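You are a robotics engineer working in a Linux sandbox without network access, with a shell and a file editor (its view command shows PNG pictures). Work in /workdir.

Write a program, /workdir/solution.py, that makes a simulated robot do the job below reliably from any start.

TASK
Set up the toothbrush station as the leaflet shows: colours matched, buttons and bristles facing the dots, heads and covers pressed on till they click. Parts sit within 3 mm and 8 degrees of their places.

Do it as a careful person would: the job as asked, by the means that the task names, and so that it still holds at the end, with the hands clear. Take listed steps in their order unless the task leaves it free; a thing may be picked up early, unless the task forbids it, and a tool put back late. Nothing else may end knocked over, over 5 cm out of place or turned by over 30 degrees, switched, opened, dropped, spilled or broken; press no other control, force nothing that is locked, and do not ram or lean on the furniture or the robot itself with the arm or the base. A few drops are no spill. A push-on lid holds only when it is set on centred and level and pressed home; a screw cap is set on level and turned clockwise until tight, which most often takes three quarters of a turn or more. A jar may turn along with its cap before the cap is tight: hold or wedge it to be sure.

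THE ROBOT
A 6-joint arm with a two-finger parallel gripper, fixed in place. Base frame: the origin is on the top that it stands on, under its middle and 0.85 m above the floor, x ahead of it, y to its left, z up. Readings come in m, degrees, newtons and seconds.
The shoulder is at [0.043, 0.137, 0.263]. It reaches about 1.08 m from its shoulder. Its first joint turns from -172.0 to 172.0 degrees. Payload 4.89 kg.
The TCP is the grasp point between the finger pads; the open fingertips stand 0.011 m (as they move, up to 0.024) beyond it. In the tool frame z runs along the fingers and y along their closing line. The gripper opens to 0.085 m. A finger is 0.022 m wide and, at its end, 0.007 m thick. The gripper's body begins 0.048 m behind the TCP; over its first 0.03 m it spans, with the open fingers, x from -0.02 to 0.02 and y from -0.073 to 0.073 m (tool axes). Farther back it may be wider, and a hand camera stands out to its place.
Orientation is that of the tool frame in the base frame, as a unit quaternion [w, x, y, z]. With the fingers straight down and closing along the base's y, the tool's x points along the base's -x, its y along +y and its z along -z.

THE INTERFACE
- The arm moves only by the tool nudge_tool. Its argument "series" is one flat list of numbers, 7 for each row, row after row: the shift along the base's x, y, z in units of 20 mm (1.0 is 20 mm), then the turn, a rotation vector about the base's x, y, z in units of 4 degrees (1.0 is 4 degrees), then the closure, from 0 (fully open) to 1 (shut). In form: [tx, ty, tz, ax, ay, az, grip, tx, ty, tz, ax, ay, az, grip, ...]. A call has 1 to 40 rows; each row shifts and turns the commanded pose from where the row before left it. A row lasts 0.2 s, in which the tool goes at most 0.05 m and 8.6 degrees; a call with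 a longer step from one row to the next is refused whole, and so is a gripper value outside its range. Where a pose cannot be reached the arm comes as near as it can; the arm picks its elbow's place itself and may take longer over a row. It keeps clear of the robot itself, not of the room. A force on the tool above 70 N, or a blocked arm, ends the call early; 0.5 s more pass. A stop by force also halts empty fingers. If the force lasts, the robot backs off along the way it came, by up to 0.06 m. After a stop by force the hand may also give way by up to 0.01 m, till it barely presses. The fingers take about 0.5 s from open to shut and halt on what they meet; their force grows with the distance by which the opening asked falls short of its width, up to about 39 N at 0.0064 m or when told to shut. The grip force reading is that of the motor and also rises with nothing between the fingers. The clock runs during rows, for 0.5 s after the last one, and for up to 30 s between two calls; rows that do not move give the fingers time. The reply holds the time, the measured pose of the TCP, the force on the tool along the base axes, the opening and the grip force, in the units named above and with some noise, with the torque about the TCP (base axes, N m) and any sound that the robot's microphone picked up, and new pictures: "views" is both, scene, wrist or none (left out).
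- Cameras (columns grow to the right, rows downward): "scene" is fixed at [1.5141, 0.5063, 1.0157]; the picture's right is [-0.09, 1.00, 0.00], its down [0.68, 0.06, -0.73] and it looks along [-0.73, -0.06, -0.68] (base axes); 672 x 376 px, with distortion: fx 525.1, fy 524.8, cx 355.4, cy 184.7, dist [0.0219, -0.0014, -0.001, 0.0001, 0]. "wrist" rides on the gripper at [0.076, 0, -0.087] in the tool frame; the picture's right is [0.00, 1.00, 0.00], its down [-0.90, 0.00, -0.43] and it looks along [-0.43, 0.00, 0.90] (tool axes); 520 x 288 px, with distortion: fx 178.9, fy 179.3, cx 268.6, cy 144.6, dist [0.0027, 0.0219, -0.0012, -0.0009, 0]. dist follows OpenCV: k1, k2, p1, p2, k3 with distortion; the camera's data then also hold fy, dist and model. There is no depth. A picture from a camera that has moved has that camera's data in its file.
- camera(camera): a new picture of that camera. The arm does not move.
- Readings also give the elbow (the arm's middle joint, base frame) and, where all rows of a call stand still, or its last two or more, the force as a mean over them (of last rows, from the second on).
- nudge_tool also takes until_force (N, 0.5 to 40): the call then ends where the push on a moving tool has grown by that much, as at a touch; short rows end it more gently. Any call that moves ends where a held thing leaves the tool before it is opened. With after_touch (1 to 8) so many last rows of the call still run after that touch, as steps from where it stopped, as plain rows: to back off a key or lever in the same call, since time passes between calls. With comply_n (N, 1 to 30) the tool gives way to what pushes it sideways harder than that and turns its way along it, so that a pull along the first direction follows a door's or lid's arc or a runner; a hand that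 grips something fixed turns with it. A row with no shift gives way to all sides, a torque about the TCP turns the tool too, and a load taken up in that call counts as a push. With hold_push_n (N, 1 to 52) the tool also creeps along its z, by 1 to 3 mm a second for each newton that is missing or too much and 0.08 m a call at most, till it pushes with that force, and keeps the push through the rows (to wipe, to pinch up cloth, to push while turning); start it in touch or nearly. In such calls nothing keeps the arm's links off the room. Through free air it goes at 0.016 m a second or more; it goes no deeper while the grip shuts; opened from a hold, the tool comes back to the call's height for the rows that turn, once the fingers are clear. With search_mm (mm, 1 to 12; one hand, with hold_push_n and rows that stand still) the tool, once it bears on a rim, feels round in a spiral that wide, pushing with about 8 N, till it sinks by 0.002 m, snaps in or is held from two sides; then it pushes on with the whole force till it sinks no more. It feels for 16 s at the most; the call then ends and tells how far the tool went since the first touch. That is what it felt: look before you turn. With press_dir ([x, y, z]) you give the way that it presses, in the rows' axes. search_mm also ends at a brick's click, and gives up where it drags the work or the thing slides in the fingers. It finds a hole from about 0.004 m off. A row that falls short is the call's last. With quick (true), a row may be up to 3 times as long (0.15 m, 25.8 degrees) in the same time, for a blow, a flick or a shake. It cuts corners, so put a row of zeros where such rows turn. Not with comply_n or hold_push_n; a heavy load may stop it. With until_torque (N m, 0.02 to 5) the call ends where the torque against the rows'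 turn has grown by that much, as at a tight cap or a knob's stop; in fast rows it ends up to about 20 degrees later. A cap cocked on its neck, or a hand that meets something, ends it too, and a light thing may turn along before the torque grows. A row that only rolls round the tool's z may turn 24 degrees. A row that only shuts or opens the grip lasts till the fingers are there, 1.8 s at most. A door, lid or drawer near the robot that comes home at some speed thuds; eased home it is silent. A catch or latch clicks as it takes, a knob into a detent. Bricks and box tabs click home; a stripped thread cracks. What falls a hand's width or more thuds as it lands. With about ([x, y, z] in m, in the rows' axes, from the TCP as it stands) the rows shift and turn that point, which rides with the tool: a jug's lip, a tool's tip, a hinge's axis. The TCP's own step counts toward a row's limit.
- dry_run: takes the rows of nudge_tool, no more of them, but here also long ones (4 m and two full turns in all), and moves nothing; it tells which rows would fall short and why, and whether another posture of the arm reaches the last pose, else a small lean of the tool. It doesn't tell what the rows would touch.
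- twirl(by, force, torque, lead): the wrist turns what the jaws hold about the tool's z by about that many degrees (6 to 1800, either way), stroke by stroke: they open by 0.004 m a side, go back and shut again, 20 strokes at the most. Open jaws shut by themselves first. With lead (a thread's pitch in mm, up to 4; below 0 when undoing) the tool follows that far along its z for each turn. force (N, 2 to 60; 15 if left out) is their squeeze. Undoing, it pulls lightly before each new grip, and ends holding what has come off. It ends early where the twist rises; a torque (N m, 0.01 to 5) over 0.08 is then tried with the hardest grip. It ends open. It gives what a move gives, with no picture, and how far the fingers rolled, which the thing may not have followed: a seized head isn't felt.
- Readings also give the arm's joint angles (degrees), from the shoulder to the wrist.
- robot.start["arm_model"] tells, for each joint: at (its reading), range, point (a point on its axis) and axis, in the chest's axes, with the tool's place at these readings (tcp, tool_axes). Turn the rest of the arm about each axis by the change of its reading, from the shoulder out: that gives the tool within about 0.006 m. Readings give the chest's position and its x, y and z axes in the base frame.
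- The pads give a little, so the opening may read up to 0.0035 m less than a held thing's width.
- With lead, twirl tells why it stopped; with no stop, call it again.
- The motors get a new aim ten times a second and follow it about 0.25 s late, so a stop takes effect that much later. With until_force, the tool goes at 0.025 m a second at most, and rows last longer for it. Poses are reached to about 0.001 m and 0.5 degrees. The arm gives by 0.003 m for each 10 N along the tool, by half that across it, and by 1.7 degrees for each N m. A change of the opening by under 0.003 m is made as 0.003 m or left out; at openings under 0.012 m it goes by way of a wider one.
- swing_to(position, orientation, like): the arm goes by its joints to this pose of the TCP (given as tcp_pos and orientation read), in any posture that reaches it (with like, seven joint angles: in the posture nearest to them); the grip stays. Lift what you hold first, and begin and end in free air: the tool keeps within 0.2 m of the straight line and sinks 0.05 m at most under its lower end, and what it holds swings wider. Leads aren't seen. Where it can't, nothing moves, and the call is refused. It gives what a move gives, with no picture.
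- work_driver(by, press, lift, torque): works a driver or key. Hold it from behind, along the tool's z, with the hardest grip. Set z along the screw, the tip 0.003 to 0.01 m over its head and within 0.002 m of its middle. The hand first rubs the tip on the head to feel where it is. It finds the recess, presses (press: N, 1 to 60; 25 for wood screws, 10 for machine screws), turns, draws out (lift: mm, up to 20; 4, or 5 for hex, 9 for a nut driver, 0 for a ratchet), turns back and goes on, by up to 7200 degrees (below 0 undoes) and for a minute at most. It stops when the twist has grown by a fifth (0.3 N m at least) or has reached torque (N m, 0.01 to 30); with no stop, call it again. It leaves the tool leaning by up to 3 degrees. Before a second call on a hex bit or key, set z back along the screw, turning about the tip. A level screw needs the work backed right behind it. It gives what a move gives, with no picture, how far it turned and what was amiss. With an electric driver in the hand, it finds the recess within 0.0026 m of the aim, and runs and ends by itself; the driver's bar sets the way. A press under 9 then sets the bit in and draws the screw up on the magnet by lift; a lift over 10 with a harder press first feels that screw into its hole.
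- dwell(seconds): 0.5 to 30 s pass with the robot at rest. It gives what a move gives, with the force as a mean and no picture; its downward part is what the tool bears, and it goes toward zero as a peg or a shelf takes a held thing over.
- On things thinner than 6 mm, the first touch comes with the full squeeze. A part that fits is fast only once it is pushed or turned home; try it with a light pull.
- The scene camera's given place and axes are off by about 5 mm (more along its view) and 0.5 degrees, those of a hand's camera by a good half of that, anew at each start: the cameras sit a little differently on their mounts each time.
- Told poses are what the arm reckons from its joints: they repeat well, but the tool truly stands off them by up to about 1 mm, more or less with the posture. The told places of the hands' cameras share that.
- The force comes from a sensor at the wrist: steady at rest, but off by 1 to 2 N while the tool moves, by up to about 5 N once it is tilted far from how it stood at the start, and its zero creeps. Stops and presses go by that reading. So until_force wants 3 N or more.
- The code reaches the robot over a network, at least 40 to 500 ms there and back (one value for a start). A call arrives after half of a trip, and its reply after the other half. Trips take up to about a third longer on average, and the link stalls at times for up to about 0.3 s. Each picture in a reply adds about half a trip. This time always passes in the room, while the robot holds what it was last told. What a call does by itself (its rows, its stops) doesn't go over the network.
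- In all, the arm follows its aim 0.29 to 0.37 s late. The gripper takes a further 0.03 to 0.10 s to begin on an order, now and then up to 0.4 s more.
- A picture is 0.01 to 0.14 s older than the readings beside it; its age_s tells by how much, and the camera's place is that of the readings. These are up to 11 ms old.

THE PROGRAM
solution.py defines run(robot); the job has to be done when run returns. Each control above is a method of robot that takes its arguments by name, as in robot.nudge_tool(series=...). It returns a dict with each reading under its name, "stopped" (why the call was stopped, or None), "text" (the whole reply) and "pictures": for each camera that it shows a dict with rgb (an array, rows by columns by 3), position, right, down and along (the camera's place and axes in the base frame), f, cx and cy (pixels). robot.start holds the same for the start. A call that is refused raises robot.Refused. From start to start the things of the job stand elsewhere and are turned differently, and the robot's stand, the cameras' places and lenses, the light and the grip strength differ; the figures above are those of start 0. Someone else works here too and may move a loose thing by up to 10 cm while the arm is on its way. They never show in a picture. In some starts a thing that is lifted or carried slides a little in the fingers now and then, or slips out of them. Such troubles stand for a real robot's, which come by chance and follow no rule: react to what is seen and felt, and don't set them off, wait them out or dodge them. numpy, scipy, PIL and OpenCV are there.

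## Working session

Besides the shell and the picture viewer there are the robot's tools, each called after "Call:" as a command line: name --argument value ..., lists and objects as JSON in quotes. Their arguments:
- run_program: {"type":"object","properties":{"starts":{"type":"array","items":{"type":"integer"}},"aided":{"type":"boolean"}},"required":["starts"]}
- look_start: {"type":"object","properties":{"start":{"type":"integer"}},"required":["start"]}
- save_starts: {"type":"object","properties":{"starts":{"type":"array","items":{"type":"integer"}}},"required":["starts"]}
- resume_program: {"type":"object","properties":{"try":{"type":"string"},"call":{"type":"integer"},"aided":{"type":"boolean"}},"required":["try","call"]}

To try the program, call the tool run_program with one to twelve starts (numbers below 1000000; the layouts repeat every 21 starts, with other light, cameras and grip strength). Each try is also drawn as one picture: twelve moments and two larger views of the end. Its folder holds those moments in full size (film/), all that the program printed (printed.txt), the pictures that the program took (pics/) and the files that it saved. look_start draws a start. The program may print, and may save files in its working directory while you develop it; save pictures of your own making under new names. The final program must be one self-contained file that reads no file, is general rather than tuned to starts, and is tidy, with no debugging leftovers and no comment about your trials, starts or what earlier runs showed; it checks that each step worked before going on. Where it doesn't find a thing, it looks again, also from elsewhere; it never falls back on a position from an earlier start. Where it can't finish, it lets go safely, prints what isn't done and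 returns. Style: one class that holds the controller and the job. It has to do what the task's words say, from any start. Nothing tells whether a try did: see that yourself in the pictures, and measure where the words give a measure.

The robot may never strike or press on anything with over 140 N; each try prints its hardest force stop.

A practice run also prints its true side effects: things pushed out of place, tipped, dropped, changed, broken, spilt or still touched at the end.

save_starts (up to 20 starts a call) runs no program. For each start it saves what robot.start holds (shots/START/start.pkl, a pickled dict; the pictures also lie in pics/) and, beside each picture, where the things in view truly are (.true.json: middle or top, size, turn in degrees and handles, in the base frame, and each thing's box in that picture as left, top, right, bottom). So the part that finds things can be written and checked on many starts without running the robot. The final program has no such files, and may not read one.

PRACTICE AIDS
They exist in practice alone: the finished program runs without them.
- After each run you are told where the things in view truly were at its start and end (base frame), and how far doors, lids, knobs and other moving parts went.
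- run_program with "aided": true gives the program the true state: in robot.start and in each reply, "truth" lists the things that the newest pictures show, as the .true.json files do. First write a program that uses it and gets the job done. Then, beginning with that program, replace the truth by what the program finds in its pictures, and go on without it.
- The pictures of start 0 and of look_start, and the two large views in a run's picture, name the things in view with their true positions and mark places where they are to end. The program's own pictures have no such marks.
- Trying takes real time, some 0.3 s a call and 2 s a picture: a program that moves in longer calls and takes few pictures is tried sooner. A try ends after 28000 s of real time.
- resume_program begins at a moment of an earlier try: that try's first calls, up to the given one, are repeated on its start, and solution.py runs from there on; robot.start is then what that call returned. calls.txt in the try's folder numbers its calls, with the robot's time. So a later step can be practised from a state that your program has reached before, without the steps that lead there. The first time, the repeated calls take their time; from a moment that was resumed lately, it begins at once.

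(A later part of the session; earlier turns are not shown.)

View /workdir/tmp/a.png

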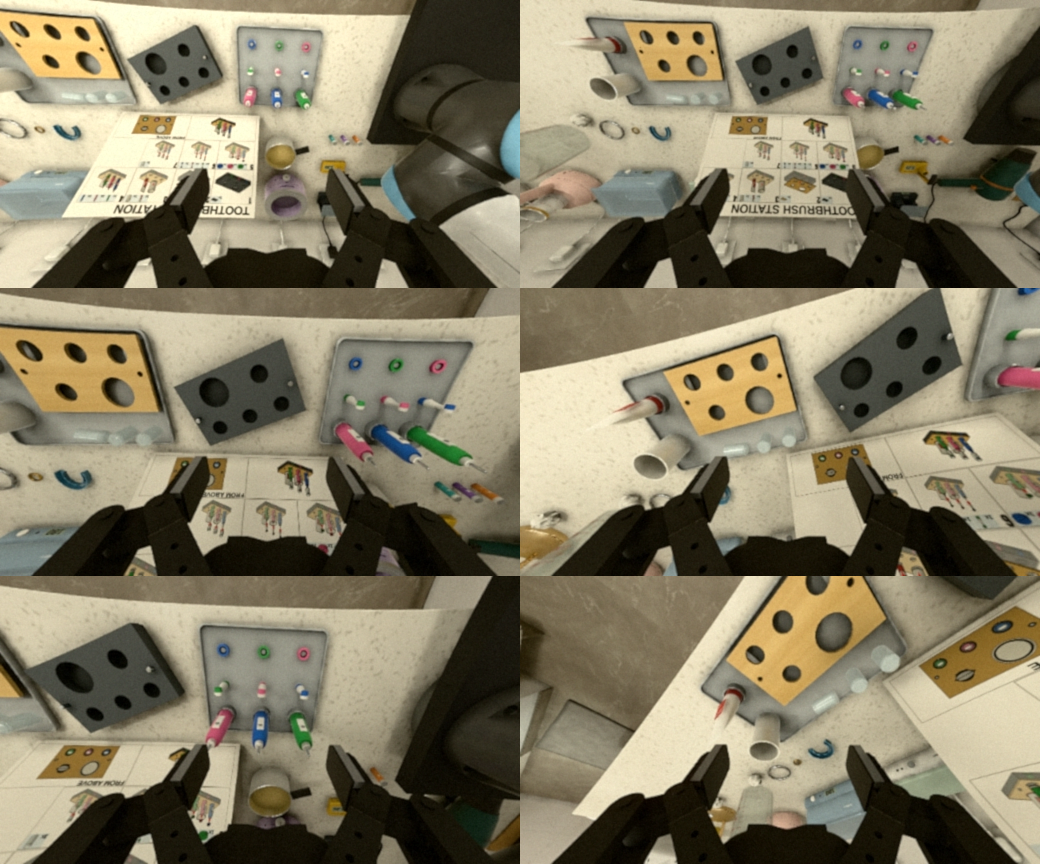

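```bash
cd /workdir; cat src/30_vision.py
```

```text
    def balance(self, views):
        """Take the worktop, the brightest wide thing in view, for white."""
        rgb = np.concatenate([view.rgb.reshape(-1, 3) for view in views[:2]])
        light = self.linear(rgb[rgb.max(1) < 250])
        light = light[light.sum(1) > np.percentile(light.sum(1), 80)]
        self.white = np.median(light / light[:, 1:2], axis=0)

    @staticmethod
    def linear(rgb):
        return (rgb.astype(np.float32) / 255) ** 2.2

    def project(self, view, points):
        """Pixels of points; far outside the picture for what the camera cannot see."""
        eye = view.told @ self.mount
        local = (points - eye[:3, 3]) @ eye[:3, :3]
        depth = np.maximum(local[..., 2], 1e-3)
        x, y = np.clip(local[..., 0] / depth, -3, 3), np.clip(local[..., 1] / depth, -3, 3)
        k1, k2, p1, p2, k3 = view.dist
        r = x * x + y * y
        gain = 1 + r * (k1 + r * (k2 + r * k3))
        pixels = np.stack([x * gain + 2 * p1 * x * y + p2 * (r + 2 * x * x),
                           y * gain + p1 * (r + 2 * y * y) + 2 * p2 * x * y], -1) * view.focal + view.centre
        return np.where(local[..., 2:] > 0.02, pixels, -1e3)

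    @staticmethod
    def sample(image, pixels, outside=0.0):
        grid = pixels.astype(np.float32).reshape(-1, pixels.shape[-2], 2)
        values = cv2.remap(image, grid, None, cv2.INTER_LINEAR, borderValue=outside)
        return values.reshape(pixels.shape[:-1] + image.shape[2:])

    def layer(self, view, key):
        """A map worked out from a picture, kept for further use."""
        if key not in view.maps:
            what, _, paint = key.partition(" ")
            view.maps[key] = np.float32(getattr(self, what + "_map")(view, paint))
        return view.maps[key]

    def light_map(self, view, blur):
        light = self.linear(view.rgb) / self.white
        return cv2.GaussianBlur(light / np.percentile(light[..., 1], 85), (0, 0), float(blur))

    def free_map(self, view, what):
        """Where the hand, or its load, leaves the view free."""
        free = np.ones(view.rgb.shape[:2], np.float32)
        balls = self.hand_balls(view.gap) if what == "hand" else view.load
        if balls is not None:
            centres = self.apply(view.tool, balls[:, :3])
            eye = view.told @ self.mount
            depths = (centres - eye[:3, 3]) @ eye[:3, 2]
            for pixel, depth, radius in zip(self.project(view, centres), depths, balls[:, 3]):
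                if depth > 0.04 and radius < 0.04:
                    cv2.circle(free, tuple(int(v) for v in pixel), int(view.focal[0] * (radius + 0.003) / depth + 2), 0, -1)
        return free

    def match_map(self, view, paint):
        """How much each pixel looks like a paint, from 0 to 1."""
        if paint == "cover":
            return cv2.morphologyEx(self.layer(view, "match clear"), cv2.MORPH_OPEN, np.ones((5, 5)))
        light = self.layer(view, "light 1.3" if paint == "clear" else "light 0.6") + 0.012
        a, b = np.log(light[..., 0] / light[..., 1]), np.log(light[..., 2] / light[..., 1])
        ramp = lambda value, low, high: np.clip((value - low) / (high - low), 0, 1)
        if paint == "dark":
            return ramp(-light[..., 1], -0.42, -0.26) * ramp(-np.hypot(a, b), -0.8, -0.5)
        if paint == "shade":
            return ramp(np.log(light[..., 1]), -3.5, 0.3)
        if paint == "pale":
            return ramp(light[..., 1], 0.15, 0.35) * ramp(-np.hypot(a - 0.02, b + 0.03), -0.2, -0.1)
        if paint == "clear":
            plausible = ramp(b, -0.08, 0.0) * ramp(-b, -0.36, -0.26) * ramp(a, -0.42, -0.3) * ramp(light[..., 1], 0.22, 0.34)
            unclipped = ramp(-cv2.GaussianBlur(np.float32(view.rgb[..., 0]), (0, 0), 1.3), -252, -248)
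            return ramp(-a - 0.7 * b, 0.0, 0.11) * ramp(-a, 0.02, 0.08) * plausible * unclipped
        hue, least, _ = PAINTS[paint]
        off = np.abs(self.wrap(np.degrees(np.arctan2(b, a)) - hue))
        return ramp(np.hypot(a, b), 0.6 * least, 1.3 * least) * ramp(-off, -26, -16)

    def edge_map(self, view, paint):
        """A map that drops at the border of a paint."""
        tone = cv2.GaussianBlur(self.layer(view, "light 0.1") ** (1 / 2.2), (0, 0), 0.6)
        if paint.startswith("not "):
            return -self.layer(view, "edge " + paint[4:])
        if paint == "clear":
            return np.dstack([self.layer(view, "match clear"), 2.2 * np.log(tone[..., 1] + 0.02)])
        if paint in PAINTS:
            return tone @ np.float32(PAINTS[paint][2])
        return tone.mean(2) * (-1 if paint == "dark" else 1)

    # -------------------------------------------------------------- part outlines

    def lathe(self, rows, place=np.eye(4), box=None):
        """Edges of a turned or box-like shape. A row is (z, radius or half sizes, paint of the face that follows)."""
        corners = [np.r_[np.broadcast_to(size, 2), z] for z, size, _ in rows]
        profile, paints, sharp = [], [], []
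        for a, b, (_, _, paint) in zip(corners, corners[1:], rows):
            n = int(np.ceil(max(abs(b[2] - a[2]) / 0.003, 1)))
            profile += list(np.linspace(a, b, n, endpoint=False))
            paints += [paint] * n
            sharp += [True] + [False] * (n - 1)
        profile, paints = np.array(profile + corners[-1:]), np.array(paints)
        if box:
            u, v = (np.linspace(-1, 1, n, endpoint=False) for n in box)
            loop = np.vstack([np.c_[u, -u ** 0], np.c_[v ** 0, v], np.c_[-u, u ** 0], np.c_[-v ** 0, -v]])
        else:
            angles = np.linspace(0, 2 * np.pi, 40, endpoint=False)
            loop = np.c_[np.cos(angles), np.sin(angles)]
        here = self.apply(place, profile[:, None] * np.c_[loop, np.ones(len(loop))])
        ahead = np.roll(here, -1, 1)
        centre = (here[:-1] + here[1:] + ahead[:-1] + ahead[1:]) / 4
        normal = self.unit(np.cross(ahead[:-1] - here[1:], ahead[1:] - here[:-1]))
        paint = np.repeat(paints[:, None], len(loop), 1)
        faces = (centre, normal, paint)
        lengthwise = [(here[:-1] + here[1:]) / 2, here[1:] - here[:-1],
                      *(np.stack([f, np.roll(f, 1, 1)], 2) for f in faces)]
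        round_it = [part[sharp[1:]] for part in [(here + ahead)[1:-1] / 2, (ahead - here)[1:-1],
                                                 *(np.stack([f[:-1], f[1:]], 2) for f in faces)]]
        edges = [np.concatenate([a.reshape(-1, *a.shape[2:]), b.reshape(-1, *b.shape[2:])])
                 for a, b in zip(lengthwise, round_it)]
        return edges, (np.linalg.inv(place), profile, bool(box))

    def shapes(self, name):
        """The painted shapes of a part. No edge is taken from a face painted '' or from beside one painted 'mute'."""
        kind, colour = self.kind(name), name.split()[0]
        at = lambda x, y, z=0.0: self.pose([x, y, z])
        facing = lambda y, z, lean=0.0: self.pose([0, y, z], self.spin([1, 0, 0], 90 - lean))
        slab = lambda half, z, paint, side: [(0, 0, "mute"), (0, half, side), (z, half, paint), (z, 0, "")]
        label = lambda half, paint: [(0, half, ""), (0.0001, half, paint), (0.0001, 0, "")]
        bore = lambda r, z, depth, paint, wall: [(z, r + 0.003, paint), (z, r, wall), (z - depth, r, "")]
        if kind == "dock":
            return [self.lathe(slab((0.0998, 0.0623), 0.034, "dark", "mute"), box=(30, 20))] + [
                self.lathe(bore(r, 0.034, 0.002, "bright", ""), at(x, y)) for x, y, r in WELLS.values()]
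        if kind == "plate":
            return [self.lathe(slab((0.1, 0.0625), 0.006, "wood", "mute"), box=(30, 20))] + [
                self.lathe(bore(r, 0.006, 0.003, "wood", "mute"), at(x, y)) for x, y, r in WELLS.values()]
        if kind in ("rack", "tray"):
            return [self.lathe(slab(BULK[kind][0][2:], 0.011, "dark", "dark"), box=(30, 24))]
        if kind == "leaflet":
            return [self.lathe(slab((0.056, 0.035), 0.0002, "wood", ""), LEAFLET @ at(*LEAFLET_PANEL), box=(16, 10))]
        if kind == "cup":
            return [self.lathe([(0, 0, "any"), (0, 0.0245, "any"), (0.0858, 0.0285, "bright"), (0.0858, 0.0255, ""),
                                (0.004, 0.0215, ""), (0.004, 0, "")])]
        if kind == "tube":
            return [self.lathe([(0, 0, ""), (0, 0.0138, "mute"), (0.016, 0.0138, "red"), (0.0285, 0.0138, "any"),
                                (0.05, (0.0159, 0.0132), "any"), (0.08, (0.0184, 0.0097), "any"),
                                (0.1, (0.02, 0.0053), "any"), (0.125, (0.0215, 0.0004), "any"), (0.125, 0, "")]),
                    self.lathe(label((0.012, 0.018), "red"), facing(-0.0114, 0.0655, 6.8), box=(8, 12))]
        if kind == "handle":
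            return [self.lathe([(0, 0, ""), (0, 0.012, ""), (0.003, 0.0132, "mute"), (0.028, 0.0133, colour),
                                (0.076, 0.0131, colour), (0.095, 0.0124, colour), (0.1122, 0.0104, colour),
                                (0.1122, 0.0059, ""), (0.121, 0.0059, ""), (0.121, 0.0017, ""), (0.14, 0.0017, ""),
                                (0.14, 0, "")]),
                    self.lathe(label((0.0056, 0.0225), "not " + colour), facing(-0.0111, 0.068), box=(4, 14))]
        if kind == "ring":
            return [self.lathe([(0, 0.008, colour), (0, 0.01, ""), (0.008, 0.01, colour), (0.008, 0.0063, ""),
                                (0, 0.0063, colour), (0, 0.008, "")])]
        if kind == "head":
            return [self.lathe([(0, 0, ""), (0, 0.0068, ""), (0.0035, 0.0068, colour), (0.0162, 0.0068, "any"),
                                (0.02, 0.0068, "any"), (0.038, 0.0035, "any"), (0.049, 0.0034, ""), (0.052, 0.0034, ""),
                                (0.052, 0, "")]),
                    self.lathe(slab(0.0063, 0.005, "", ""), facing(0.0037, 0.0576)),
                    self.lathe([(0, 0, ""), (0, 0.0056, colour), (0.0058, 0.0056, colour), (0.0058, 0, "")],
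                               facing(-0.0013, 0.0576))]
        return [self.lathe([(0, 0, "clear"), (0, 0.0125, "clear"), (0.042, 0.0129, "clear"), (0.045, 0.0117, "clear"),
                            (0.047, 0.009, "clear"), (0.047, 0, "")])]

    def model(self, name):
        if name not in self.models:
            edges, bodies = zip(*self.shapes(name))
            self.models[name] = [np.concatenate(parts) for parts in zip(*edges)], bodies
        return self.models[name]

    def inside(self, name, points):
        """Which points, in the part's frame, lie within its round shapes."""
        hit = np.zeros(points.shape[:-1], bool)
        for inverse, profile, is_box in [] if name in ("dock", "plate") else self.model(name)[1]:
            if is_box:
                continue
            p = self.apply(inverse, points)
            top = np.argmax(profile[:, 2]) + 1
            within = lambda wall, margin: sum((p[..., k] / np.maximum(
                np.interp(p[..., 2], wall[:, 2], wall[:, k], 0, 0) + margin, 1e-6)) ** 2 for k in (0, 1)) < 1
            hollow = within(profile[:top - 1:-1], 0.0003) if self.kind(name) in ("ring", "cup") else False
            hit |= within(profile[:top], -0.0004) & ~np.array(hollow)
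        return hit

    def outline(self, name, T, view):
        """The borders of a part's paints that a picture should show: points, pixels, outward directions, paints."""
        points, tangents, centres, normals, paints = self.model(name)[0]
        eye = (view.told @ self.mount)[:3, 3]
        local_eye = self.apply(np.linalg.inv(T), eye)
        front = np.einsum("nkj,nj->nk", normals, local_eye - points) > 0
        shown = np.where(front, paints, "")
        rank = (shown != "") * 1 + ((shown != "") & (shown != "any"))
        keep = np.flatnonzero((shown[:, 0] != shown[:, 1]) & (shown != "mute").all(1))
        side = rank[keep].argmax(1)
        points, tangents, paints = points[keep], self.unit(tangents[keep]), shown[keep, side]
        inward = self.unit(centres[keep, side] - points)
        rays = points[:, None] + self.unit(local_eye - points)[:, None] * np.geomspace(0.0015, 0.09, 16)[:, None]
        hidden = self.inside(name, rays).any(1)
        hidden |= (self.distance(self.apply(T, rays[:, ::2]), (name, "rack", "tray", "clutter")) < -0.0015).any(1)
        pixels, along, within = (self.project(view, self.apply(T, points + d)) for d in (0, 2e-4 * tangents, 2e-4 * inward))
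        outward = self.unit((along - pixels)[:, ::-1] * [1, -1])
        outward *= np.sign(((pixels - within) * outward).sum(1))[:, None]
        points = self.apply(T, points)
        in_tool = self.apply(np.linalg.inv(view.tool), points)
        free = (np.abs(in_tool[:, 1]) < view.gap / 2 + 0.001) & (in_tool[:, 2] > -0.025) & (name == self.held)
        if len(points):
            free |= self.sample(self.layer(view, "free hand"), pixels) > 0.99
            free &= (self.sample(self.layer(view, "free load"), pixels) > 0.99) | (name == self.held)
        use = free & ~hidden & (pixels > 5).all(1) & (pixels < np.array(view.rgb.shape[1::-1]) - 6).all(1)
        use &= np.linalg.norm(along - pixels, axis=1) > 0.25 * 2e-4 * view.focal[0] / np.linalg.norm(points - eye, axis=1)
        return points[use], pixels[use], outward[use], paints[use]

    # -------------------------------------------------------------------- fitting

    def find_edges(self, view, pixels, outward, paints, reach):
        """How far out (pixels) each border really lies, and how far that can be trusted."""
        steps = np.arange(-reach - 1, reach + 1.01, 0.5)
        grid = pixels[:, None] + steps[:, None] * outward[:, None]
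        sideways = outward[:, None, ::-1] * [1, -1]
        offsets, trust = np.zeros(len(pixels)), np.zeros(len(pixels))
        for paint in set(paints):
            these = paints == paint
            image = self.layer(view, "edge " + paint)
            values = sum(self.sample(image, grid[these] + k * sideways[these]) for k in (-1, 0, 1)) / 3
            drop = values[:, :-2] - values[:, 2:]
            if paint == "any":
                drop = np.abs(drop)
            elif paint == "clear":
                drop = np.maximum(drop[..., 0] + 0.02, 0) * (0.03 + np.minimum(np.abs(drop[..., 1]), 0.15))
            best = np.clip((drop * np.exp(-0.5 * (steps[1:-1] / (reach + 0.5)) ** 2)).argmax(1), 1, drop.shape[1] - 2)
            before, peak, after = (drop[np.arange(len(best)), best + k] for k in (-1, 0, 1))
            fine = np.clip((before - after) / np.minimum(2 * (before + after - 2 * peak), -1e-9), -1, 1)
            offsets[these] = steps[best + 1] + 0.5 * fine
            floor = {"clear": 0.003, "bright": 0.008}.get(paint, 0.015)
            trust[these] = np.clip(peak / max(0.6 * np.median(peak), floor), 0, 1) ** 2 * (0.4 if paint == "any" else 1)
        return offsets, trust

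    def fit(self, parts, views, reach=0.005, calibrate=False):
        """Fit outlines to pictures. parts: name -> (pose, axes, leeway along and about these axes).

        Gives each name its pose, the share of its outline that was found, and the number of outline points."""
        names = list(parts)
        poses = {name: parts[name][0].copy() for name in names}
        leeway = np.concatenate([np.array(parts[name][2]) * np.repeat([1, np.pi / 180], 3) for name in names]
                                + [[0.004] * 3 + [0.007] * 3] * calibrate)
        total, shares = np.zeros(len(leeway)), {}
        for narrow in (1, 1, 0.7, 0.5, 0.35, 0.25, 0.2, 0.15):
            rows, offsets, weights, scales = [], [], [], []
            for k, name in enumerate(names):
                axes, found = parts[name][1], []
                pivot = self.middle(name, poses[name])
                for view in views:
                    points, pixels, outward, paints = self.outline(name, poses[name], view)
                    if len(points) < 4:
                        continue
                    eye = view.told @ self.mount
                    pull = np.stack([((self.project(view, points + d) - pixels) * outward).sum(1)
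                                     for d in 1e-5 * np.eye(3)], 1) / 1e-5
                    span = np.round(2 * max(narrow * reach * np.median(np.linalg.norm(pull, axis=1)), 2)) / 2
                    offset, trust = self.find_edges(view, pixels, outward, paints, span)
                    row = np.zeros((len(points), len(leeway)))
                    row[:, 6 * k:6 * k + 6] = np.hstack([pull @ axes, np.cross(points - pivot, pull) @ axes])
                    if calibrate:
                        row[:, -6:] = -np.hstack([pull @ eye[:3, :3], np.cross(points - eye[:3, 3], pull) @ eye[:3, :3]])
                    rows.append(row * leeway)
                    offsets.append(offset)
                    weights.append(trust * min(1, 60 / len(points)))
                    scales.append(np.full(len(points), 0.3 * span))
                    found.append((np.abs(offset) < 1.1) & (trust > 0.2))
                count = sum(map(len, found))
                shares[name] = (np.concatenate(found).mean() if count >= 20 else 0.0), count
            if not rows:
                break
            rows, offsets, weights, scales = map(np.concatenate, (rows, offsets, weights, scales))
            step = np.zeros(len(leeway))
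            for k in range(6):
                weight = weights / (1 + ((offsets - rows @ step) / (scales * max(1, 4 - 1.5 * k))) ** 2)
                step = np.linalg.solve(rows.T @ (rows * weight[:, None]) + np.eye(len(step)),
                                       rows.T @ (offsets * weight) - total)
            total += step
            step = (step * leeway).reshape(-1, 6)
            for name, move in zip(names, step):
                axes, pivot = parts[name][1], self.middle(name, poses[name])
                turn = Rotation.from_rotvec(axes @ move[3:]).as_matrix()
                poses[name] = self.pose(pivot + axes @ move[:3] - turn @ pivot, turn) @ poses[name]
            if calibrate:
                self.mount = self.mount @ self.pose(step[-1, :3], Rotation.from_rotvec(step[-1, 3:]).as_matrix())
        return {name: SimpleNamespace(pose=poses[name], share=shares[name][0], count=shares[name][1]) for name in names}

    def middle(self, name, T):
        return self.apply(T, [0, 0, max(row[1] for row in BULK[self.kind(name)]) / 2])

    def refine(self, name, T, views, leeway, axes=np.eye(3), reach=0.005):
        return self.fit({name: (T, axes, leeway)}, views, reach)[name]
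```

```bash
cd /workdir; cat src/35_find.py; cat src/20_look.py
```

```text
    # ------------------------------------------------------------------ searching

    def probes(self, name):
        """Groups of points in and round a thing, with the paint that they show (weight over 0) or do not show."""
        kind, colour = self.kind(name), name.split()[0]
        axis = lambda *heights: [(0, 0, z) for z in heights]
        circle = lambda r, *heights, n=8: [(r * np.cos(a), r * np.sin(a), z) for z in heights
                                           for a in np.linspace(0, 2 * np.pi, n, endpoint=False)]
        frame = lambda x, y, z: [(x * i, y * j, z) for i in np.linspace(-1, 1, 7) for j in np.linspace(-1, 1, 5)
                                 if max(abs(i), abs(j)) == 1]
        if kind == "dock":
            return [(frame(0.092, 0.055, 0.034) + frame(0.05, 0.02, 0.034), "dark", 1),
                    (frame(0.125, 0.087, 0.016), "dark", -1)]
        if kind == "plate":
            return [(frame(0.095, 0.057, 0.006), "wood", 1), (frame(0.11, 0.073, 0.006), "wood", -0.6),
                    ([(x, y, 0.006) for x, y, _ in WELLS.values()], "wood", -0.4)]
        if kind == "leaflet":
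            panel = lambda x, y: self.apply(LEAFLET, np.array(frame(x, y, 0)) + [*LEAFLET_PANEL, 0])
            return [(panel(0.05, 0.029), "wood", 1), (panel(0.066, 0.045), "wood", -1)]
        if kind in ("rack", "tray"):
            x, y = BULK[kind][0][2:]
            return [(frame(x - 0.008, y - 0.008, 0.008), "shade", -3), (frame(x + 0.012, y + 0.012, 0.008), "shade", 3)]
        if kind == "cup":
            return [(circle(0.027, 0.0858, n=16), "shade", 6), (circle(0.0215, 0.0858, n=16), "shade", -4.5),
                    (circle(0.0325, 0.0858, n=16), "shade", -1.5)]
        if kind == "tube":
            return [(circle(0.007, 0.006), "red", 1), (circle(0.024, 0.006), "red", -0.6), ([(0, -0.011, 0.065)], "red", 0.2),
                    (axis(0.1, 0.115), "pale", 0.2)]
        if kind == "handle":
            return [(axis(0.035, 0.045, 0.095, 0.105) + circle(0.009, 0.07, 0.1), colour, 1),
                    (circle(0.025, 0.07, 0.1), colour, -0.8)]
        if kind == "ring":
            return [(circle(0.008, 0.008), colour, 1), (axis(0.008), colour, -0.3), (circle(0.016, 0.008), colour, -0.8)]
        if kind == "head":
            return [(axis(0.01), colour, 0.5), ([(0, -0.0045, 0.058)], colour, 0.7), (axis(0.035), "pale", 0.2),
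                    (circle(0.014, 0.058), colour, -0.7), (circle(0.014, 0.01), colour, -0.5)]
        return [(circle(0.007, 0.008, 0.0235, 0.039, n=4), "cover", 1), (circle(0.021, 0.012, 0.035), "cover", -0.5),
                (axis(-0.01, 0.057), "cover", -0.2)]

    def attitudes(self, name, rests):
        """The ways in which a thing may stand or lie on surfaces of these heights, in the bench's axes."""
        kind = self.kind(name)
        if kind in ("rack", "tray", "leaflet"):
            return [self.upright([0, 0, 0], turn) for turn in range(-24, 25, 4)]
        if kind in ("dock", "plate"):
            heights = [0] if kind == "dock" else PLATE_RESTS
            return [self.upright([0, 0, z], turn) for z in heights for turn in range(0, 360, 6)]
        turns = range(0, 360, 45) if kind in ("head", "tube") else [0]
        standing = [self.upright([0, 0, z], turn) for z in rests for turn in turns]
        lying = [self.lying(name, [0, 0, z], self.spin(UP, turn) @ self.spin([0, 1, 0], 90))
                 for z in rests for turn in range(0, 360, 15)]
        return standing + lying

    def lying(self, name, spot, rotation):
        """The pose of a part that lies with its middle over a spot."""
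        return self.pose(spot + BULK[self.kind(name)][0][2] * UP, rotation) @ self.pose(-self.middle(name, np.eye(4)))

    def scan(self, name, views, area, rests):
        """The likeliest poses of a thing within an area of the bench (left, front, right, back), by its paints."""
        step = 0.005 if self.kind(name) in ("dock", "plate", "leaflet", "rack", "tray") else 0.0025
        attitudes, probes = self.attitudes(name, rests), self.probes(name)
        cells = [[np.round(self.apply(T, points) / [step, step, 0.004]).astype(int) for points, _, _ in probes]
                 for T in attitudes]
        pad = max(np.abs(group[:, :2]).max() for groups in cells for group in groups)
        u, v = np.meshgrid(*(low + step * np.arange(-pad, int((high - low) / step) + pad)
                             for low, high in zip(area[:2], area[2:])))
        sights, slices = {}, {}

        def level(paint, k):
            if k not in sights:
                points = self.apply(self.bench, np.dstack([u, v, np.full(u.shape, 0.004 * k)])).astype(np.float32)
                pixels = [self.project(view, points) for view in views]
                sights[k] = [(p, self.sample(self.layer(view, "free hand") * self.layer(view, "free load"), p)
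                              / ((points - view.told[:3, 3]) ** 2).sum(2)) for view, p in zip(views, pixels)]
            if (paint, k) not in slices:
                total = sum(w * self.sample(self.layer(view, "match " + paint), p) for view, (p, w) in zip(views, sights[k]))
                weight = sum(w for _, w in sights[k])
                slices[paint, k] = np.float32(np.where(weight > 0.1, total / (weight + 1e-6), 0.7 * (paint == "shade")))
            return slices[paint, k]

        rows, columns = u.shape[0] - 2 * pad, u.shape[1] - 2 * pad
        scores = np.zeros((len(attitudes), rows, columns), np.float32)
        for score, groups in zip(scores, cells):
            for group, (_, paint, weight) in zip(groups, probes):
                for i, j, k in group:
                    score += weight / len(group) * level(paint, k)[pad + j:pad + j + rows, pad + i:pad + i + columns]
        found = []
        standing = np.array([self.tilt(T) < 30 for T in attitudes])
        for group in (np.flatnonzero(standing), np.flatnonzero(~standing)):
            best = scores[group].max(0, initial=0)
            peaks = np.argwhere((best == ndimage.maximum_filter(best, 7)) & (best > 0.12))
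            places = []
            for j, i in sorted(peaks, key=lambda peak: -best[tuple(peak)])[:20]:
                T = self.moved(attitudes[group[scores[group, j, i].argmax()]], [area[0] + i * step, area[1] + j * step, 0])
                places.append((best[j, i], self.bench @ T))
            found += [(score, T) for score, T in places if self.vacant(name, T)][:4]
        return [(score, T) for score, T in found if score > 0.4 * max(pair[0] for pair in found)]

    def vacant(self, name, T):
        """Whether a part could be at a pose without floating or being inside something else."""
        if any(decoy == name and np.linalg.norm(self.middle(name, T) - place) < 0.02 for decoy, place in self.decoys):
            return False
        if self.kind(name) not in GRIPS:
            return True
        room = self.distance(self.middle(name, T), (name, "rack", "tray", "clutter"))
        return room > 0.5 * min(BULK[self.kind(name)][0][1:3]) - 0.001 and self.above_floor(name, T) < 0.025

    def above_floor(self, name, T):
        """How far a standing or lying part is above what is under its middle."""
        middle = self.middle(name, T)
        half = BULK[self.kind(name)][0][2] if 30 < self.tilt(T) < 150 else self.middle(name, np.eye(4))[2]
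        return middle[2] - half - self.floor(middle)

    def settle_on(self, name, T, views, slack=1.0, askew=False):
        """Fit a thing's outline near a pose in which it stands, lies or leans; slack is how doubtful that pose is."""
        if askew:
            fit = self.refine(name, T, views, (0.006, 0.006, 0.006, 7, 7, 10), reach=0.008 * slack)
        elif self.kind(name) not in GRIPS:
            fit = self.refine(name, T, views, (0.01, 0.01, 0.0001, 0.05, 0.05, 5), self.bench[:3, :3], 0.005 * slack)
        else:
            rise = self.above_floor(name, T)
            grounded = abs(rise) < 0.007 and "tray" in self.poses
            sway = 3 if self.kind(name) == "head" and not grounded else 0.5
            leeway = (0.005, 0.005, 0.0001 if grounded else 0.002, sway, sway, 12)
            fit = self.refine(name, self.moved(T, -rise * UP * grounded), views,
                              (0.005, 0.005, 0.0015, 12, 2, 10) if 30 < self.tilt(T) < 150 else leeway,
                              self.spin(UP, self.bearing(T[:3, 2])), 0.004 * slack)
        if self.kind(name) == "cover":
            fit.share *= min(1, self.tint(name, fit.pose, views) / 0.35)
        return fit

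    def measure(self, name, T, views):
        """Fit a thing as it stands or lies, or as leaning if the pictures clearly say so."""
        fit = self.settle_on(name, T, views)
        if self.calibrated and name in ORDER and fit.share < 0.85:
            leaning = self.settle_on(name, fit.pose, views, askew=True)
            better = leaning.share > max(fit.share + 0.1, self.enough(name) + 0.05)
            if better and self.differs(fit.pose, leaning.pose, 0.004, 6):
                return leaning
        return fit

    def differs(self, a, b, distance, degrees):
        turn = Rotation.from_matrix(a[:3, :3].T @ b[:3, :3]).magnitude()
        return np.linalg.norm(a[:3, 3] - b[:3, 3]) > distance or np.degrees(turn) > degrees

    def tint(self, name, T, views):
        """How strongly the pictures show a cover's tint where a pose puts it."""
        points = self.apply(T, self.probes(name)[0][0])
        tint, free = (np.array([self.sample(self.layer(view, key), self.project(view, points)) for view in views])
                      for key in ("match cover", "free hand"))
        return (tint * free).sum() / (free.sum() + 1e-6)

    def dome_odds(self, T, views):
        """Odds that a cover's dome is at the end that its pose says: its wall ends in a seam 7 mm short of there."""
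        steps = 0
        for view in views:
            eye = self.apply(np.linalg.inv(T), view.told[:3, 3])
            z, angle = np.meshgrid(np.arange(-6, 101) / 2000, np.arctan2(eye[1], eye[0]) + np.linspace(-1, 1, 25))
            wall = self.apply(T, np.dstack([0.0128 * np.cos(angle), 0.0128 * np.sin(angle), z]))
            pixels = self.project(view, wall)
            seen = self.sample(self.layer(view, "free hand"), pixels).min(1) > 0.99
            if seen.sum() > 8:
                steps = steps + np.median(np.gradient(self.sample(np.float32(view.rgb), pixels[seen]), axis=1), axis=0)
        steps = np.linalg.norm(steps + np.zeros((107, 3)), axis=1) + 0.1
        said, other = (np.minimum(edge[:13], edge[80:93]).max() for edge in (steps, steps[::-1]))
        return said / other

    def orient(self, name, T, views):
        """The best fit among the turns and ends-over of a thing that look much alike, with its margin over the rest."""
        kind = self.kind(name)
        turns = {"dock": 2, "plate": 2, "handle": 10, "head": 6, "tube": 8}.get(kind, 1)
        poses = [T @ self.upright([0, 0, 0], 360 * k / turns) for k in range(turns)]
        if kind in ("cover", "cup") or kind in ("handle", "head", "tube") and self.tilt(T) > 30:
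            over = self.pose(2 * self.middle(name, np.eye(4)), self.spin([1, 0, 0], 180))
            poses += [pose @ over for pose in poses]
        if kind == "plate" and name not in self.done:
            poses += [self.upright([*pose[:2, 3], z], self.heading(pose)) for pose in poses for z in PLATE_RESTS]
        fits = [self.settle_on(name, pose, views) for pose in poses]
        most = max(fit.count for fit in fits) + 1
        believed, faith = self.poses.get(name, T), self.faith.get(name, 0)
        for fit in fits:
            fit.merit = (fit.share - 0.35) * fit.count / most
            if kind == "cover":
                fit.merit += np.log(self.dome_odds(fit.pose, views)) / 16 + faith * (fit.pose[:3, 2] @ believed[:3, 2] > 0)
            elif not self.differs(fit.pose, believed, 0.01, 15):
                fit.merit += np.clip(faith, 0, 0.04)
        best = max(fits, key=lambda fit: fit.merit)
        others = [fit.merit for fit in fits if np.trace(fit.pose[:3, :3].T @ best.pose[:3, :3]) < 2.7]
        fit = self.measure(name, best.pose, views)
        fit.margin = best.merit - max(others, default=-1)
        return fit

    def enough(self, name):
        """The least share of a thing's outline that has to be found to believe in it."""
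        if name == "leaflet":
            return 0.7
        return 0.6 if name in ("dock", "plate") and self.calibrated else 0.45

    def detect(self, name, views, area):
        """Find a thing in pictures; None if nothing in the area looks enough like it."""
        sure = lambda fit: fit.share * min(1, fit.count / 80)
        worth = lambda pair: min(pair[0], 0.8) + sure(pair[1]) + 0.1 * (self.tilt(pair[1].pose) < 30)
        rests = (0.004, 0.04) if self.done else (0.004,)
        fits = [(score, self.settle_on(name, T, views, 1.8)) for score, T in self.scan(name, views, area, rests)]
        fits = [(score, self.orient(name, fit.pose, views)) for score, fit in sorted(fits, key=worth)[-3:]]
        fits = [(score, fit) for score, fit in fits if sure(fit) > self.enough(name) and self.vacant(name, fit.pose)]
        return max(fits, key=worth)[1] if fits else None

    # ------------------------------------------------------------------ pictures

    def snap(self):
        """A picture of the hand's camera, with what the hand was doing."""
        picture = self.robot.camera(camera="wrist")["pictures"]["wrist"]
        return self.view_of(picture)

    def view_of(self, picture):
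        told = self.pose(picture["position"], Rotation.from_matrix(
            np.array([picture["right"], picture["down"], picture["along"]]).T).as_matrix())
        return SimpleNamespace(rgb=picture["rgb"], told=told, tool=self.tool, gap=self.gap, load=self.load(), maps={},
                               focal=np.array([picture["f"], picture["fy"]]), dist=picture["dist"],
                               centre=np.array([picture["cx"], picture["cy"]]))

    def look(self, target, count=2, spot=(0.02, 0, 0.06), skip=(), seen=(), leans=(0, 15, 30, 45, 60), prefer=None):
        """Pictures of a point from clear places on different sides; spot is where it lies in the tool frame."""
        eye = self.eye
        hands = np.array([self.hand(self.heading(self.bench) + azimuth, lean, flip) for azimuth in range(0, 360, 15)
                          for lean in leans for flip in (False, True) if lean or not flip])
        scales = np.repeat([1, 1.25, 1.6, 2.1], len(hands))
        T = np.array([self.pose(target - R @ (eye[:3, 3] + k * (spot - eye[:3, 3])), R)
                      for R, k in zip(np.tile(hands, (4, 1, 1)), scales)])
        q = self.solve(T)
        eyes = (T @ eye)[:, :3, 3]
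        sight = self.distance(np.linspace(target, eyes, 16, axis=1)[:, 1:], skip).min(1)
        usable = (self.clearance(q, self.gap, load=self.load()).min(1) > 0.014) & (eyes[:, 2] > target[2] + 0.03)
        rays = self.unit(eyes - target)
        base = 2 * (scales - 1) + (1 + T[:, 2, 2]) + 3 * (sight < 0.004) + (0 if prefer is None else prefer(rays))
        views = []
        while len(views) < count and usable.any():
            cost = base + np.abs(q - self.joints()).max(1) / 150
            for view in [*seen, *views]:
                apart = np.degrees(np.arccos(np.clip(rays @ self.unit(view.told[:3, 3] - target), -1, 1)))
                cost = cost + np.clip(42 - apart, 0, None) / 12
            best = np.argmin(np.where(usable, cost, np.inf))
            usable[best] = False
            if self.travel(T[best], rest=4):
                views.append(self.snap())
        return views
```

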